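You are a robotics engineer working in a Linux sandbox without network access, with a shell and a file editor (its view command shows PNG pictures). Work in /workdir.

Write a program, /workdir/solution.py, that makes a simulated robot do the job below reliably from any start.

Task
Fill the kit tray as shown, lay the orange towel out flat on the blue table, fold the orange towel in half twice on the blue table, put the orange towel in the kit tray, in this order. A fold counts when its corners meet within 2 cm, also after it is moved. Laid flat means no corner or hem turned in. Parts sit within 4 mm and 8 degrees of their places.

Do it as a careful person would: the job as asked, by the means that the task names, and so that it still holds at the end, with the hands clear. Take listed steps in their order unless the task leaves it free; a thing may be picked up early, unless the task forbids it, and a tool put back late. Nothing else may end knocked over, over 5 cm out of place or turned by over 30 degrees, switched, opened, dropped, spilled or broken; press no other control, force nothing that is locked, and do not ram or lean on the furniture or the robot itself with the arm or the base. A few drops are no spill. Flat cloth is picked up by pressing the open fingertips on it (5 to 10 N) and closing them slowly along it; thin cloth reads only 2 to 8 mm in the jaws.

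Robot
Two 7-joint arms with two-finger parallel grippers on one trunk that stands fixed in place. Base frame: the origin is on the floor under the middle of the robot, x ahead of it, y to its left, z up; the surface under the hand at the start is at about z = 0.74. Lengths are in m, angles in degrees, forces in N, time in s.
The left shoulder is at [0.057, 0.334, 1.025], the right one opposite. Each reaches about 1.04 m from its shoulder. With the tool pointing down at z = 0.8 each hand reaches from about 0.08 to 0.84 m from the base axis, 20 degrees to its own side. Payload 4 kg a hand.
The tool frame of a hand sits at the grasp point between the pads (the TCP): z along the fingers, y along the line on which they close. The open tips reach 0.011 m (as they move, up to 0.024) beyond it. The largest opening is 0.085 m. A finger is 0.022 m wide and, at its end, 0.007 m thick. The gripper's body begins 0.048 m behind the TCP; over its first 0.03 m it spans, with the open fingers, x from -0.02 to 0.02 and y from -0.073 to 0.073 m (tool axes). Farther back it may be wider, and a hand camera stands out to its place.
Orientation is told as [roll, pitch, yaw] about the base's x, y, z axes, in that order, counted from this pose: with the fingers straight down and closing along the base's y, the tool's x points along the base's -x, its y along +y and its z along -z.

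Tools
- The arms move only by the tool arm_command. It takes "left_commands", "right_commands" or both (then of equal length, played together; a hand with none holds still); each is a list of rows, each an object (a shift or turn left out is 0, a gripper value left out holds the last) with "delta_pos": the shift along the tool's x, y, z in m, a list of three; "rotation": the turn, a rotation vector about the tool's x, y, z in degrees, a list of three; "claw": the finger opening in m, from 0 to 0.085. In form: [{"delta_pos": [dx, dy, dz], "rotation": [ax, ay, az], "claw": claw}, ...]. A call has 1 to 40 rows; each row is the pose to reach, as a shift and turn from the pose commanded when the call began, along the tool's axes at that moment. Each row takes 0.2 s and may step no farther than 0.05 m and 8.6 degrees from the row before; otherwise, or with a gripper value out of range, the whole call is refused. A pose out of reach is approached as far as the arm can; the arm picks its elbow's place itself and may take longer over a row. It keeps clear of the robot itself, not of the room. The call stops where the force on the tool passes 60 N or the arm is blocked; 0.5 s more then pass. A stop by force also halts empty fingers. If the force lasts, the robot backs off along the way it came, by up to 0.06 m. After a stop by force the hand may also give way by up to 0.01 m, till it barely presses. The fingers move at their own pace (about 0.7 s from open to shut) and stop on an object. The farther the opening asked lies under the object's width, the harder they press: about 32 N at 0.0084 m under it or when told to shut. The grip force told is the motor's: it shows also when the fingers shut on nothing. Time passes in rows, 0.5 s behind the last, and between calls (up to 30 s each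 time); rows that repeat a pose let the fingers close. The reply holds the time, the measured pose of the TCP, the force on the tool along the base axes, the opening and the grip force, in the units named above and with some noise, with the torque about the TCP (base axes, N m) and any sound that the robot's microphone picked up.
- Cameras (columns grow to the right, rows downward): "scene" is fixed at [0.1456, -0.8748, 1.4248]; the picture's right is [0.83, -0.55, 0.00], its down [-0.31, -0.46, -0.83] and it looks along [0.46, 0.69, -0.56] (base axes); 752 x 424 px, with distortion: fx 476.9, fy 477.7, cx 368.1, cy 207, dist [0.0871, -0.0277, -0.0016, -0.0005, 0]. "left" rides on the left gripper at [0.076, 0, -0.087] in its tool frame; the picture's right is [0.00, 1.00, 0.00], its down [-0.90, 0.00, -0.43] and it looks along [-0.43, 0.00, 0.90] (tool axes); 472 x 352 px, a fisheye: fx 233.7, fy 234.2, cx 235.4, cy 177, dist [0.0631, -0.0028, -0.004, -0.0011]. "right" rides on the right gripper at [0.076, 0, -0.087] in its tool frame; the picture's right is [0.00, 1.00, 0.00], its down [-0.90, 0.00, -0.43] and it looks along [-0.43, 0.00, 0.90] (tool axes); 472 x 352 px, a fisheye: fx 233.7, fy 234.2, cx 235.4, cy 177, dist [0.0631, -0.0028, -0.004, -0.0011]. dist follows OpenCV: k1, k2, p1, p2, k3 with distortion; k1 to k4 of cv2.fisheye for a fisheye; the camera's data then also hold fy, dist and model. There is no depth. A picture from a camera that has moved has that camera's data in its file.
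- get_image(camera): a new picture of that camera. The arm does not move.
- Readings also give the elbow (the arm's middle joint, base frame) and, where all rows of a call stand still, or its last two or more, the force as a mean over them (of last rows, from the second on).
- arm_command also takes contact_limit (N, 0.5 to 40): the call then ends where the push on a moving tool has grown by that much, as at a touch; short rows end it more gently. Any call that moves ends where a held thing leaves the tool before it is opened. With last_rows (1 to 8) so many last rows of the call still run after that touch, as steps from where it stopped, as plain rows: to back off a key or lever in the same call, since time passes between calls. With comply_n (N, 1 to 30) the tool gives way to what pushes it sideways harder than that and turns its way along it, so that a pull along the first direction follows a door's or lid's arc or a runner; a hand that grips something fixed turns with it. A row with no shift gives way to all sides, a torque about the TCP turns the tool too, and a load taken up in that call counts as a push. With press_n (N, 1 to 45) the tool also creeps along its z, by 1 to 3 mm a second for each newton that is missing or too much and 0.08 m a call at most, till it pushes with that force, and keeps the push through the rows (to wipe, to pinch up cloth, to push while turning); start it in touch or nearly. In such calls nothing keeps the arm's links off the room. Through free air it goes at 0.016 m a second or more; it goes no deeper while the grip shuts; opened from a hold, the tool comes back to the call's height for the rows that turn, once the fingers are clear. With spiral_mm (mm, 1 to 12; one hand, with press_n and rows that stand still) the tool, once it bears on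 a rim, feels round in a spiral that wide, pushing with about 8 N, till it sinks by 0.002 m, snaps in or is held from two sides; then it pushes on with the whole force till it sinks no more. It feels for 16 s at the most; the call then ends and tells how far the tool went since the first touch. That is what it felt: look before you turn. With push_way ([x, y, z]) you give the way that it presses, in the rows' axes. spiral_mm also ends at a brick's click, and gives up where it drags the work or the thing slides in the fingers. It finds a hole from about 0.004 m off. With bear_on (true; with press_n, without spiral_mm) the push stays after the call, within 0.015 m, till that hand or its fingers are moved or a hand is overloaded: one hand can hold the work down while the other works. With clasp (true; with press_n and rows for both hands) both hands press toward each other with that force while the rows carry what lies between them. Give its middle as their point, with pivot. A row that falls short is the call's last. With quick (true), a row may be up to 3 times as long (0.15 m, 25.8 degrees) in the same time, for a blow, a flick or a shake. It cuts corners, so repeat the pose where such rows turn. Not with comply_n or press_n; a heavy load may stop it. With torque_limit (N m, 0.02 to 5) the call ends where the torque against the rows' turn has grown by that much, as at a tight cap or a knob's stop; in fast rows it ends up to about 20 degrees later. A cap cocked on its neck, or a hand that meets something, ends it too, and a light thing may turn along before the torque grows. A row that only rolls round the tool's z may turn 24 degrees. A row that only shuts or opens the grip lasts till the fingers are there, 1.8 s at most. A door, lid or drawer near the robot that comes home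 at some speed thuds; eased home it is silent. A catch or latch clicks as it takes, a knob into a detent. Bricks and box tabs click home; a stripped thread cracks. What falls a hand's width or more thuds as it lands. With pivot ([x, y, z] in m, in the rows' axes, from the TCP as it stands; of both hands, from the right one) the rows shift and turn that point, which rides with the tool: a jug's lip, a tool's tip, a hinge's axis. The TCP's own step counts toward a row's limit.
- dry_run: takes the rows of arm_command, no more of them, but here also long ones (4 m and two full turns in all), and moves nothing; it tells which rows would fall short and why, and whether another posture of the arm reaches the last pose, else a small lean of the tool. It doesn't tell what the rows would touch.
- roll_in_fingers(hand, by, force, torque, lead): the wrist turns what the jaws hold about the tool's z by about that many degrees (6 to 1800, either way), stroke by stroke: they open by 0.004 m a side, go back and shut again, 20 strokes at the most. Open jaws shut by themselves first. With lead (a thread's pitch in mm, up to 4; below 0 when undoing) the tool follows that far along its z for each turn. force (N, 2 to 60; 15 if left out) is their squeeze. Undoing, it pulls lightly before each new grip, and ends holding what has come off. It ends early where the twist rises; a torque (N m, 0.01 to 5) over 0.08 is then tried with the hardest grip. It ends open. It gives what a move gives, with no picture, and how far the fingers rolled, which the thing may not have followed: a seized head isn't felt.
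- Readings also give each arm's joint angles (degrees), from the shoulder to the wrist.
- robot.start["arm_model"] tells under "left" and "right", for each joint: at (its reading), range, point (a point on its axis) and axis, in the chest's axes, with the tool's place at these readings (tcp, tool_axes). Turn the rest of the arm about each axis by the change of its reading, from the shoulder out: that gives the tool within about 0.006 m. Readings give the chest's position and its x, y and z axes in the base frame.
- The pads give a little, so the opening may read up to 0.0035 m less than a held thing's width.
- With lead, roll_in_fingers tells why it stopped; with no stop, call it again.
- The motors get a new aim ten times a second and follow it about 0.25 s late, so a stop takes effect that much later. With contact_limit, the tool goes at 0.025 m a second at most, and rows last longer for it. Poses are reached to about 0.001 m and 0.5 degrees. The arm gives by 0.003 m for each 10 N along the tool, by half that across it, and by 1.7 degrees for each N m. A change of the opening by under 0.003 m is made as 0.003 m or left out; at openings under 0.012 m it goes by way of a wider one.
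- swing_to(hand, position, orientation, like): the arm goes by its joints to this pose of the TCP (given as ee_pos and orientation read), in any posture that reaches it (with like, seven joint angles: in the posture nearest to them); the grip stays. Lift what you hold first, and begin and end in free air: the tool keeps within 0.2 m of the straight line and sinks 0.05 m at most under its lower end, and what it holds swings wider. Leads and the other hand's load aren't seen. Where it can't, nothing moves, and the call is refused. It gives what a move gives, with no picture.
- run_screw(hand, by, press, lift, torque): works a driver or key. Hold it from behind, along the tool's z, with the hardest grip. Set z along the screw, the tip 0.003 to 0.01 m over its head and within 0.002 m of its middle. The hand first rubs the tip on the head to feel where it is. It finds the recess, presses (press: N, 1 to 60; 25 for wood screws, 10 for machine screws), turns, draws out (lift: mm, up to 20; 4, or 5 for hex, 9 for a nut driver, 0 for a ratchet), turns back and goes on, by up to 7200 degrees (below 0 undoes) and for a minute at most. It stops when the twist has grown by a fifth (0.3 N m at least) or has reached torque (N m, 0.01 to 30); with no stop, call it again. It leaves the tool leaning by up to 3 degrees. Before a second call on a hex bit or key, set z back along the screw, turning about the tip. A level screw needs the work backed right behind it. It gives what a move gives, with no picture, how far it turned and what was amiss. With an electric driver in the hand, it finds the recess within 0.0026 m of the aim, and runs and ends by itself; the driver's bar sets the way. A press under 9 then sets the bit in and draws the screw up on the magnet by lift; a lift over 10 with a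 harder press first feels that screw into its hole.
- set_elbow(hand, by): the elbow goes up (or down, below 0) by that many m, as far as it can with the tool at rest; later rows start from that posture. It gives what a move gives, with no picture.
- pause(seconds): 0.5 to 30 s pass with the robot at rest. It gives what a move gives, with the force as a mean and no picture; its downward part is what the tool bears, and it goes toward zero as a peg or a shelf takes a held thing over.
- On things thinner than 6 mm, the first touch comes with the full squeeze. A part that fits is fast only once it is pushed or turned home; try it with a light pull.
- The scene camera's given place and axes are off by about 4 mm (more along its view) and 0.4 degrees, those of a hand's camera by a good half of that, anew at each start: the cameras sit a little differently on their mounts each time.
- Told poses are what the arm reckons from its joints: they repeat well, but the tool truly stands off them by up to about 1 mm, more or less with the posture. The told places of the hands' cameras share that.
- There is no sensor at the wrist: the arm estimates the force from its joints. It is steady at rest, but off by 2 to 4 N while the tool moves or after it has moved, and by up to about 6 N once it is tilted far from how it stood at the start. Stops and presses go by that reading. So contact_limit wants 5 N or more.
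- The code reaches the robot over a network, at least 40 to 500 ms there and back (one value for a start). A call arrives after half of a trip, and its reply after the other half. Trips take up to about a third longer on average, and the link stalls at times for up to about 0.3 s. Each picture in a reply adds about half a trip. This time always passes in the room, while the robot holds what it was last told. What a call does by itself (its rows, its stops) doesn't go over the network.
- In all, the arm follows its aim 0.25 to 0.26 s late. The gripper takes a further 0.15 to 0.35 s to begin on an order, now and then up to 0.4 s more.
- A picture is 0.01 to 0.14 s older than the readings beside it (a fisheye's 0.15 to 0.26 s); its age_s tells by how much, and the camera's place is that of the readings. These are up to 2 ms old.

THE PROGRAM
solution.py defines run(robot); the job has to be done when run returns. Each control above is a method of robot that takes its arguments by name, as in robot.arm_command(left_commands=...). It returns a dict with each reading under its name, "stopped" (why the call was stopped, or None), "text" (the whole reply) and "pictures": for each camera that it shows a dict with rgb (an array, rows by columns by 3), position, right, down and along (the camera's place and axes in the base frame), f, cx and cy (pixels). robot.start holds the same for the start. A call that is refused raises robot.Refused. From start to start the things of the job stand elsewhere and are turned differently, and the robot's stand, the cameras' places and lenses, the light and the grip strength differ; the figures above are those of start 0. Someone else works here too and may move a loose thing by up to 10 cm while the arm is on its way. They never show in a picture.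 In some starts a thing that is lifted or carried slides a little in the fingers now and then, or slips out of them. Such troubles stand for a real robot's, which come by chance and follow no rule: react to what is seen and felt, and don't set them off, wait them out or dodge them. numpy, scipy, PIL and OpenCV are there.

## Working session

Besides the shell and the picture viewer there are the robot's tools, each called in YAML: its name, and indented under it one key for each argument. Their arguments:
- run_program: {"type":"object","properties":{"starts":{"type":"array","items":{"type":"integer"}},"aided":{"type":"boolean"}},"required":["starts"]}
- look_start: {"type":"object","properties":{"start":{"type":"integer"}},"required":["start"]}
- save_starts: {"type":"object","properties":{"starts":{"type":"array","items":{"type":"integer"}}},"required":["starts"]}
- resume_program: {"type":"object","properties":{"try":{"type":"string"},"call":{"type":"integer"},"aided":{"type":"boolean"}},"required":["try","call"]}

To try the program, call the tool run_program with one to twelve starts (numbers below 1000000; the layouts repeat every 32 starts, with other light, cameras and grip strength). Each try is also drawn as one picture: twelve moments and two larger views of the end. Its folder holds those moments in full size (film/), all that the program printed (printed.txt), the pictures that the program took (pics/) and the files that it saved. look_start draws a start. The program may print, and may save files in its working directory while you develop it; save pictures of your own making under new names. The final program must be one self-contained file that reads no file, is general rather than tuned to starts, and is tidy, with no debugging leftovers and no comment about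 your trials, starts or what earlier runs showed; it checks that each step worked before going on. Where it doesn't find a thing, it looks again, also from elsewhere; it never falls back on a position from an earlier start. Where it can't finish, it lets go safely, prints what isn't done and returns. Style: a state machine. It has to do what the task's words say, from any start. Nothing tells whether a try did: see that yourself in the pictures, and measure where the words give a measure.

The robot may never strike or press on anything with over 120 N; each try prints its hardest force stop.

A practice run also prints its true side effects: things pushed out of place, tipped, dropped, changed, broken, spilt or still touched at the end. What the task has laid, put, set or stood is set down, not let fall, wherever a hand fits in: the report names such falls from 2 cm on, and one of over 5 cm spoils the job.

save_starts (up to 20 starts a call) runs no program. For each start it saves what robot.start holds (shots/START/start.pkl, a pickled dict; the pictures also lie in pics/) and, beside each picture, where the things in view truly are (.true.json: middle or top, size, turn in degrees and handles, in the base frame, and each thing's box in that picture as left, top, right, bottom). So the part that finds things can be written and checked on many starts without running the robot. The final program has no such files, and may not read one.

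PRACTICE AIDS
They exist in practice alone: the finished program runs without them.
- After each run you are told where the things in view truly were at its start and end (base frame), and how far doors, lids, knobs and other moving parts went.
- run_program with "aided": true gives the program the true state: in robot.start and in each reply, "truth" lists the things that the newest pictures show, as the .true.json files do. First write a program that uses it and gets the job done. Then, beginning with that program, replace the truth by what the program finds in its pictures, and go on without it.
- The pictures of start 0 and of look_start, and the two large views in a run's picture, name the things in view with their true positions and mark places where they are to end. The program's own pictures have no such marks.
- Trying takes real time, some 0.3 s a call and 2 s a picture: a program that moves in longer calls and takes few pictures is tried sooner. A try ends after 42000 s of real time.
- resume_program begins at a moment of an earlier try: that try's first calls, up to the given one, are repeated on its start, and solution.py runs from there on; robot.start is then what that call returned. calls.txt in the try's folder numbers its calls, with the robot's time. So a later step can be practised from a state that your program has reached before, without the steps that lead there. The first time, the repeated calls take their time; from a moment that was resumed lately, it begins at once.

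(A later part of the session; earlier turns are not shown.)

View /workdir/view/a.png

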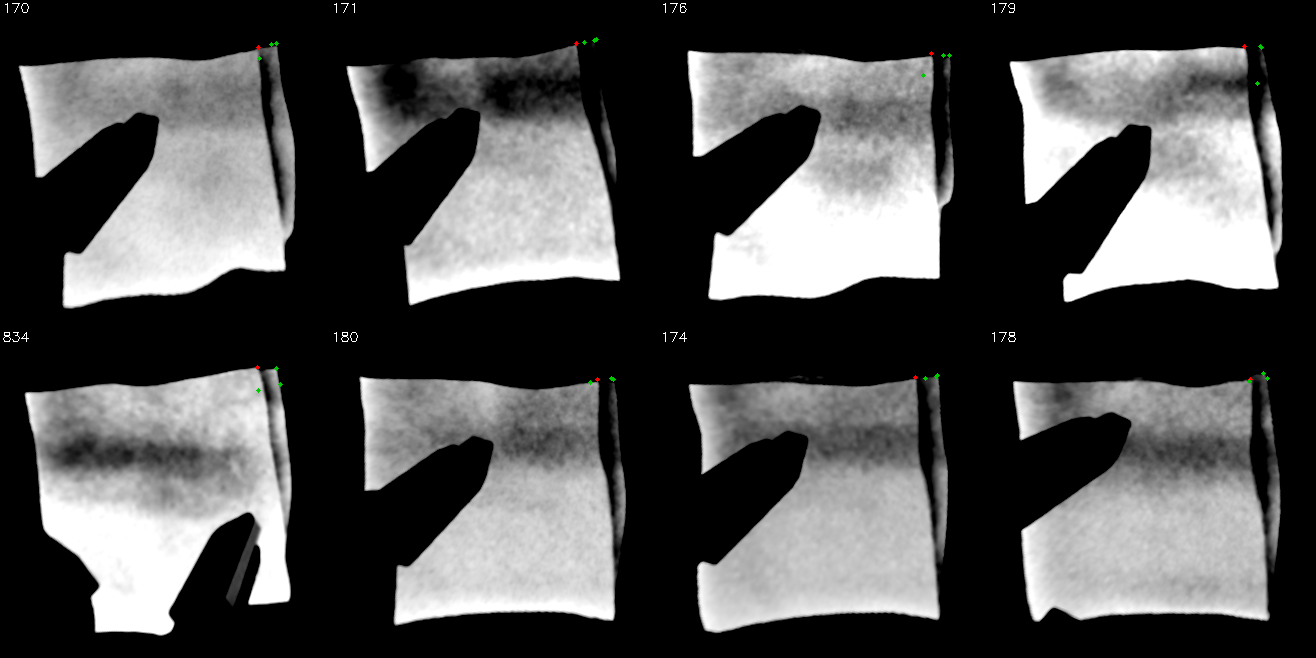

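```bash
cd /workdir && wc -l src/*.py
```

```text
   258 src/a_motion.py
   116 src/b_view.py
   368 src/c_things.py
   282 src/d_plan.py
   273 src/e_towel.py
   671 src/f_job.py
    67 src/z_debug.py
    10 src/z_trial.py
  2045 total
```

```bash
cd /workdir && sed -n 1,420p src/f_job.py
```

```text
# ---------------------------------------------------------------- looking and travelling

TRAVEL_Z = 0.91
THINNEST_CLOTH, DOUBLED_CLOTH = 0.0012, 0.0062  # what one layer and two read at least in the jaws
# Ways to look at a spot, in order of preference: the hand's tilt and the slant of the line of sight.
FROM_ABOVE = ((12, 0), (22, 10), (32, 20), (42, 30), (55, 42), (0, -12), (-10, -22))
OBLIQUELY = ((-5, -27), (35, 30), (45, 38), (10, -12), (55, 45))


class Robot(Arms):
    """The arms with their cameras."""

    def __init__(self, robot):
        super().__init__(robot)
        self.mount_error = {}

    def view(self, hand):
        picture = self.robot.get_image(camera=hand)["pictures"][hand]
        view = View(picture, self.pose(hand), np.clip(self.width(hand), 0, OPEN))
        return view.remounted(self.mount_error.get(hand, np.zeros(6)))

    @staticmethod
    def viewpoint(hand, target, height, turn=0.0, ways=FROM_ABOVE):
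        """A pose for looking at the target, turned as nearly as can be by that much from the arm's line."""
        for easing, (tilt, slant) in itertools.product((1, 0.7, 0.4, 0), ways):
            head = azimuth(target - SHOULDER[hand]) + easing * turn
            camera = target + height * (UP - np.tan(np.radians(slant)) * unit(head))
            pose = Pose.of_camera(camera, head, tilt)
            if in_reach(hand, pose):
                return pose
        raise Setback(f"the {hand} hand cannot look there")

    @staticmethod
    def rest_pose(hand):
        bearing = 55 * SIDE[hand]
        return Pose(at_height(SHOULDER[hand] + 0.54 * unit(bearing), 1.04), bearing, 15)

    def route(self, hand, goal, lowest=TRAVEL_Z):
        """A way over the tops of the things on the table that keeps the wrist away from the shoulder."""
        ends = self.pose(hand).raised_to(lowest), goal.raised_to(lowest)
        closest = min(0.54, *(flat_distance(pose.p, SHOULDER[hand]) for pose in ends))
        knots = [[*pose.p - SHOULDER[hand], wrist_turn(hand, pose), pose.tilt, pose.roll] for pose in ends]
        poses = []
        for x, y, z, turn, tilt, roll in np.linspace(*knots, 5):
            bearing, stretch = azimuth((x, y)), max(np.hypot(x, y), closest)
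            poses.append(Pose(SHOULDER[hand] + stretch * unit(bearing) + z * UP, bearing + turn, tilt, roll))
        return [*(within_reach(hand, pose) for pose in poses), goal]

    def travel(self, goals, claw=None):
        self.move({hand: self.route(hand, goal) for hand, goal in goals.items()}, claw=claw)
        if any(self.is_bent_back(hand) for hand in goals):
            raise Setback("an elbow has swung behind its shoulder")

    def rest(self, *hands):
        """Parks hands out to their own sides, in the plain posture."""
        routes = {hand: self.route(hand, self.rest_pose(hand)) for hand in hands
                  if flat_distance(self.pose(hand).p, self.rest_pose(hand).p) > 0.02}
        stopped = routes and self.follow(routes, claw=OPEN)
        for hand in hands:
            if stopped or self.is_twisted(hand):
                self.unwind(hand, self.rest_pose(hand))

    def make_way_for(self, hand):
        self.rest(*(other for other in HANDS if other != hand))

    def look(self, poses):
        """Pictures from the given pose of each hand."""
        self.travel(poses, claw=OPEN)
        for hand, pose in poses.items():
            if self.is_twisted(hand) and pose.p[2] > TRAVEL_Z + 0.12:
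                self.unwind(hand, pose)
        self.stay(poses, [None])
        return [self.view(hand) for hand in poses]

    def look_round(self, hand, target, height, turns, ways=FROM_ABOVE):
        self.make_way_for(hand)
        return [self.look({hand: self.viewpoint(hand, target, height, turn, ways)})[0] for turn in turns]

    def lower_until_touch(self, hand, depth, step=0.003):
        self.follow({hand: [self.pose(hand).shifted(-depth * UP)]}, step=step, contact_limit=7)

    def rise(self, hand):
        self.follow({hand: [within_reach(hand, self.pose(hand).raised_to(TRAVEL_Z))]}, step=0.02)

    def slide_cloth(self, start, end, turn):
        """Presses the open fingertips on the cloth, and takes it along over the table."""
        hand = nearer_hand(start)
        head = azimuth(start - SHOULDER[hand]) - turn / 2
        self.make_way_for(hand)
        self.travel({hand: reaching(hand, at_height(start, TABLE_Z + 0.05), head)}, claw=0.08)
        self.lower_until_touch(hand, 0.07, step=0.005)
        here = self.pose(hand)
        there = replace(here.shifted(at_height(end - start, 0.0)), head=here.head + turn)
        self.follow({hand: [here, there]}, step=0.006, press_n=4.5)
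        self.rise(hand)

    def pinch(self, pinches, press, least_width=THINNEST_CLOTH):
        """Presses the open fingertips on the cloth and closes them slowly along it."""
        hands = [pinch.hand for pinch in pinches]
        opening = pinches[0].opening
        if not all(pinch.pose for pinch in pinches):
            raise Setback("the towel lies out of reach")
        self.travel({pinch.hand: pinch.pose.shifted(0.025 * UP) for pinch in pinches}, claw=opening)
        self.follow({pinch.hand: [pinch.pose.shifted(0.003 * UP)] for pinch in pinches}, step=0.005, contact_limit=12)
        self.stay(hands, [None] * 4, press_n=press)
        self.work_one_finger({pinch.hand: pinch.inward for pinch in pinches}, opening, 0.0, press_n=press)
        log("GRIP", [self.width(hand) for hand in hands])
        if min(self.width(hand) for hand in hands) < least_width:
            self.release_cloth({pinch.hand: pinch.inward + 180 for pinch in pinches}, 0.04, -0.004)
            raise Setback("the fingers missed a layer of the towel")

    def hands_with_cloth(self):
        return [hand for hand in HANDS if THINNEST_CLOTH < self.width(hand) < 0.03]

    def carry_cloth(self, paths, step=0.03):
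        self.move(paths, step=step)
        if not set(paths) <= set(self.hands_with_cloth()):
            raise Setback("the towel has slipped out")

    def release_cloth(self, outward, sweep, sink=0.0):
        """Opens each hand toward its azimuth, and strokes the cloth out that way with the other finger."""
        self.work_one_finger({hand: way + 180 for hand, way in outward.items()}, 0.004, 0.05)
        ends = {hand: reaching(hand, self.pose(hand).tips() + sweep * unit(way) - sink * UP, self.pose(hand).head)
                for hand, way in outward.items()}
        self.move({hand: [end, end.shifted(0.04 * UP)] for hand, end in ends.items()}, step=0.01)


# ---------------------------------------------------------------- the job

HANGING = 0.365
# Depth on the table and height of the fingertips. The low hem is dragged first, so that it trails.
LAYING_BACK = ((0.3, HANGING), (0.42, HANGING), (0.42, 0.315), (0.32, 0.28), (0.16, 0.265), (0.22, HANGING),
               *[(0.42, HANGING)] * 3, (0.42, 0.315), (0.32, 0.285), (0.19, 0.17), (0.09, 0.05), (0.05, 0.01))
LAYING_FORTH = ((0.2, HANGING), (-0.05, HANGING), (-0.05, 0.27), (0.1, 0.25), (0.22, 0.15), (0.31, 0.05), (0.355, 0.01))
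# Place along the table and height of the fingertips.
TRAILING_PATH = (0.1, 0.45), (0.25, 0.48), (0.25, 0.42), (0.13, 0.37), (-0.17, 0.07), (-0.25, 0.02)
# Distance short of the far hem, height of the fingertips and the left hand's turn.
FIRST_FOLD = (0.2, 0.18, -100), (0.14, 0.15, -80), (0.08, 0.1, -65), (0.04, 0.05, -52), (0.024, 0.018, -45)
# Distance short of the right edge and height of the fingertips.
SECOND_FOLD = (0.28, 0.045), (0.23, 0.1), (0.17, 0.118), (0.11, 0.1), (0.07, 0.06), (0.056, 0.028)
# The fingertips outward and left of their last place, and their height. The push back squares the layers.
STOWING_PATH = ((-0.005, 0.26, 0.05), (-0.005, 0.19, 0.085), (-0.005, 0.12, 0.085), (-0.005, 0.0, 0.075),
                (0.007, -0.032, 0.029), (-0.003, 0.01, 0.029))
STOWING_TURN = 63
HEAP_FOLLOWS = 0.9  # the share of the hand's turn that a crumpled towel makes under the fingertips
# The first fold is laid a little to the right, as the second one pushes its inner layers out.
FOLD_SKEW = 0.0, -0.0075, 0.8
HALF_HAND_GAP = 0.145
FROM_CREASE = 0.097, 0.098  # where the second fold is taken up and laid down
CORNER_TOLERANCE = 0.02
FARTHEST_POCKET = 0.85
TRIES_PER_STEP = 40


class Job:
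    """A state machine: each state is a method that returns the next state."""

    def __init__(self, robot):
        self.robot = Robot(robot)
        self.refusal = robot.Refused
        self.checkpoint = self.get_bearings  # the state to go on from after a setback
        self.tries = 0  # spent on the present step
        self.table = self.tray = self.bench = self.towel = self.transfer = self.held = None
        self.loose = {}  # the parts outside their pockets, as last seen
        self.filled, self.failed_poses = [], []
        self.by_near_hem, self.area_before, self.stalls = True, 0.0, 0  # of the last tries at spreading the towel
        self.tray_home = None  # the tray as it stood before it was drawn nearer
        self.towel_spot = None  # where the last move should have left the towel

    def run(self):
        state = self.get_bearings
        while state:
            log("STATE", state.__name__)
            try:
                state = state()
            except (Setback, self.refusal) as trouble:
                log("SETBACK", trouble)
                print(f"Setback in {state.__name__}: {trouble}")
                self.tries += 1
                state = None if state == self.give_up else self.recover
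            if state and self.tries > TRIES_PER_STEP:
                state = self.give_up

    @property
    def variation(self):
        """A small shift that makes each new look a different one."""
        return -0.06 * np.sin(2.0 * self.tries)

    def put_held_part_aside(self):
        robot, grasp = self.robot, self.held
        self.held = None
        if robot.width(grasp.hand) > grasp.span - 0.008:
            here = robot.pose(grasp.hand)
            terrain = self.terrain(without=grasp.part.kind)
            spots = nearest(terrain.free_spots(0.05), here.p, 30)
            if transfer := plan_set_down(grasp, here.tilt, spots, terrain):
                path = carry_path(grasp, here, transfer.place, terrain, clearance=0.025)
                robot.follow({grasp.hand: path + [transfer.place.shifted(0.025 * UP)]})
            robot.lower_until_touch(grasp.hand, 0.16, step=0.005)
        robot.stay([grasp.hand], [grasp.span + POCKET_PLAY, None])

    def put_towel_down(self):
        robot, self.area_before = self.robot, 0.0
        if hands := robot.hands_with_cloth():
            poses = {hand: robot.pose(hand) for hand in hands}
            robot.follow({hand: [pose.shifted((TABLE_Z + 2 * LAYER - pose.tips()[2]) * UP)]
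                          for hand, pose in poses.items()}, step=0.005, contact_limit=7)
            robot.stay(hands, [0.05])

    def clear_hands(self):
        """Sets down what is held, and parks the hands."""
        if self.held:
            self.put_held_part_aside()
        elif not self.wanted:
            self.put_towel_down()
        for hand in HANDS:
            self.robot.rise(hand)
        self.robot.rest(*HANDS)

    def recover(self):
        """Clears the hands and looks again."""
        if self.transfer:
            self.failed_poses += [self.transfer.grasp.pose, self.transfer.place]
            self.transfer = None
        if not self.wanted and any(self.robot.pose(hand).p[2] > TRAVEL_Z for hand in self.robot.hands_with_cloth()):
            return self.trail_towel
        self.clear_hands()
        return self.checkpoint

    def give_up(self):
        steps = [f"put the {kind.name} into its pocket" for kind in KIT if kind not in self.filled]
        reached = {self.check_first_fold: 1, self.check_second_fold: 1, self.check_stowed: 2}.get(self.checkpoint, 0)
        steps += ["lay the towel out flat", "fold the towel twice", "put the towel into the tray"][reached:]
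        print("Not done: " + "; ".join(steps) + ".")
        self.clear_hands()

    def finish(self):
        self.clear_hands()
        print("Done: the tray is filled, and the towel lies folded in it.")

    def get_bearings(self):
        """Finds the table and the tray, and calibrates the camera that will work there."""
        robot = self.robot
        poses = {hand: Pose(np.array([0.55 + self.variation, 0.32 * SIDE[hand], 1.1]), 0, 20) for hand in HANDS}
        for hand in HANDS:
            robot.unwind(hand, poses[hand])
        views = robot.look(poses)
        self.table = find_table(views)
        self.tray = find_tray(self.table, views)
        if not self.tray:
            raise Setback("the tray is not in sight")
        hand = nearer_hand(self.tray.origin)
        views = robot.look_round(hand, at_height(self.tray.origin, Tray.INSERT_Z), 0.23, (-80, 0, 80))
        robot.mount_error[hand] = calibrate(self.tray, views)
        self.see_tray([view.remounted(robot.mount_error[hand]) for view in views])
        return self.survey

    # ------------------------------------------------------------ filling the tray

    @property
    def wanted(self):
        """The next part on the card."""
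        return next((kind for kind in KIT if kind not in self.filled), None)

    def terrain(self, without=None):
        parts = [seated(kind, self.tray) for kind in self.filled]
        parts += [part for kind, part in self.loose.items() if kind is not without]
        return Terrain(self.table, self.tray, parts, [self.towel.outline] if self.wanted else [], self.failed_poses)

    def see_tray(self, views):
        """Follows the tray, which is light and shifts. Returns whether it was seen."""
        tray, share = max((fit_tray(self.tray, view) for view in views), key=lambda fit: fit[1])
        tray = tray if share > 0.45 else find_tray(self.table, views)
        self.tray = tray or self.tray
        check_tray(self, share)
        return tray is not None

    def survey(self):
        """Looks over the whole table."""
        robot, table = self.robot, self.table
        self.checkpoint, shift = self.survey, self.variation
        targets = {"left": table.point(0.22 + shift, table.left_end - 0.18 + shift),
                   "right": self.tray.point(-0.1 + shift, 0.0)}
        views = robot.look({hand: robot.viewpoint(hand, targets[hand], 0.44) for hand in HANDS})
        farther_in = targets["left"] - 0.27 * unit(table.ahead + 90)
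        views += robot.look({"left": robot.viewpoint("left", farther_in, 0.44, turn=20)})
        self.see_tray(views)
        self.towel = Towel(table, table.ahead, views, layers=1)
        for kind in KIT:
            if kind not in self.filled and (part := find_part(kind, views, table, self.tray)):
                self.loose[kind] = part
                check_part(self, part, "survey")
            elif kind is self.wanted:
                raise Setback(f"the {kind.name} is not in sight")
        return self.choose_move

    def choose_move(self):
        """Looks closely at the next part, and ticks it off or plans its next move."""
        kind, rough = self.wanted, self.loose[self.wanted].middle
        views = self.robot.look_round(nearer_hand(rough), at_height(rough, 0.77), 0.25, (-45, 45), OBLIQUELY)
        part = find_part(kind, views, self.table, self.tray)
        if not part:
            raise Setback(f"the {kind.name} is not where it was")
        self.loose[kind] = part
        check_part(self, part, "close" + " SEATED" * part.is_seated)
        if part.is_seated:
            self.filled.append(self.loose.pop(kind).kind)
            self.tries, self.transfer, self.failed_poses = 0, None, []
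            return self.survey if self.wanted else self.put_tray_back if self.tray_home else self.inspect_towel
        self.tries += 1
        pockets = [self.tray.pocket(kind) for kind in KIT]
        if max(flat_distance(pocket, SHOULDER[nearer_hand(pocket)]) for pocket in pockets) > FARTHEST_POCKET:
            return self.draw_tray_nearer
        self.transfer = plan_transfer(part, self.tray, self.terrain(without=kind))
        if not self.transfer:
            return self.nudge_part
        log("PLAN", self.transfer.grasp.hand, self.transfer.grasp.pose, self.transfer.place, self.transfer.cost, self.transfer.into_pocket)
        return self.pick_part

    def look_at_tray(self):
        target = self.tray.point(-0.08, self.variation)
        if not self.see_tray(self.robot.look_round(nearer_hand(self.tray.origin), target, 0.3, (0,))):
            raise Setback("the tray is not in sight")

    def slide_tray(self, goal):
        """Takes the tray by its left wall, and slides it over the table."""
        robot, hand = self.robot, nearer_hand(goal.origin)
        start, end = (reaching(hand, tray.point(-0.16, Tray.HALF_WIDTH - Tray.WALL / 2, TABLE_Z + 0.015), tray.ahead)
                      for tray in (self.tray, goal))
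        robot.make_way_for(hand)
        robot.travel({hand: start.shifted(0.04 * UP)}, claw=0.03)
        robot.move({hand: [start]}, step=0.005, contact_limit=10)
        robot.stay([hand], [0.012, 0.002, None])
        self.tray = goal
        robot.follow({hand: [end]}, step=0.005, contact_limit=15)
        robot.stay([hand], [0.03, None])
        robot.rise(hand)

    def draw_tray_nearer(self):
        self.tray_home = self.tray_home or self.tray
        nearer = unit(azimuth(SHOULDER[nearer_hand(self.tray.origin)] - self.tray.bed_middle))
        self.slide_tray(replace(self.tray, origin=self.tray.origin + 0.08 * nearer))
        self.look_at_tray()
        return self.choose_move

    def put_tray_back(self):
        self.checkpoint = self.put_tray_back
        self.look_at_tray()
        if np.linalg.norm(self.tray.bed_corners() - self.tray_home.bed_corners(), axis=1).max() < 0.02:
            return self.inspect_towel
        self.tries += 1
        self.slide_tray(self.tray_home)
        return self.put_tray_back

    def nudge_part(self):
        robot, kind = self.robot, self.wanted
        nudge = plan_nudge(self.loose[kind], self.terrain(without=kind))
        if not nudge:
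            raise Setback(f"no hand gets at the {kind.name}")
        hand, start = nudge.grasp.hand, nudge.grasp.pose
        robot.make_way_for(hand)
        robot.travel({hand: start.shifted(0.012 * UP)}, claw=NUDGE_OPENING)
        robot.lower_until_touch(hand, 0.03)
        stroke = [robot.pose(hand).shifted(nudge.place.p - start.p)] * 3
        robot.follow({hand: stroke}, step=0.002, press_n=6, push_way=(-UP @ start.axes).tolist())
        return self.choose_move

    def pick_part(self):
        robot, grasp = self.robot, self.transfer.grasp
        hand, kind = grasp.hand, self.wanted
        robot.make_way_for(hand)
        lift = UP * (grasp.part.points[:, 2].max() + 0.04 - grasp.pose.p[2])
        robot.travel({hand: grasp.pose.shifted(lift)}, claw=grasp.span + 0.03)
        robot.stay([hand], [None])
        match = Match(kind, robot.view(hand), self.tray)
        part = refine(grasp.part, [match], step=0.002)
        check_part(self, part, "again q%.2f" % match.quality(part))
        if match.quality(part) < 0.1 or flat_distance(part.middle, grasp.part.middle) > 0.012:
            raise Setback(f"the {kind.name} has moved")
        turn = Rotation.from_matrix(part.axes @ grasp.part.axes.T)
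        pose = Pose(part.middle + turn.apply(grasp.pose.p - grasp.part.middle),
                    grasp.pose.head + turn.as_rotvec(degrees=True)[2], grasp.pose.tilt)
        robot.move({hand: [pose.shifted(lift - 0.008 * UP)] * 2}, claw=grasp.opening)
        robot.move({hand: [pose]}, step=0.01, contact_limit=12)
        pose = robot.pose(hand)
        centring = pose.axes[:, 1] * ((pose.p - part.middle) @ pose.axes[:, 1])
        self.held = Grasp(hand, pose, part.moved(*centring))
        robot.stay([hand], [grasp.span + 0.004, grasp.span - 0.010, None])
        if not grasp.is_held_at(robot.width(hand)):
            raise Setback(f"the fingers did not close on the {kind.name}")
        return self.carry_part

    def check_hold(self):
        if not self.held.is_held_at(self.robot.width(self.held.hand)):
            raise Setback(f"the {self.wanted.name} has slipped out")

    def carry_part(self):
        robot, grasp, place = self.robot, self.held, self.transfer.place
        path = carry_path(grasp, grasp.pose, place, self.terrain(without=self.wanted))
        log("CARRY", len(path), np.round([p.p[2] - grasp.pose.p[2] for p in path[::3]], 3))
        robot.move({grasp.hand: path}, step=0.025)
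        self.check_hold()
        return self.insert_part if self.transfer.into_pocket else self.set_part_down

    def let_part_go(self):
        """Opens the fingers as far as the neighbours allow, and draws them up."""
        self.check_hold()
        robot, grasp, terrain = self.robot, self.held, self.terrain(without=self.wanted)
        pose = robot.pose(grasp.hand)
        roomy = (play for play in (0.02, 0.012, 0.007)
                 if terrain.overlap(pose.p + hand_points(grasp.span + play) @ pose.axes.T, 0.002) < 0.003)
        robot.stay([grasp.hand], [grasp.span + next(roomy, POCKET_PLAY), None])
        self.loose[self.wanted], self.held = grasp.carried_to(pose), None
        robot.move({grasp.hand: [robot.pose(grasp.hand).raised_to(TRAVEL_Z)]}, step=0.025)

    def set_part_down(self):
        hand = self.held.hand
        self.robot.move({hand: [self.transfer.place.shifted(0.013 * UP)]}, step=0.015)
        self.robot.lower_until_touch(hand, 0.025)
```

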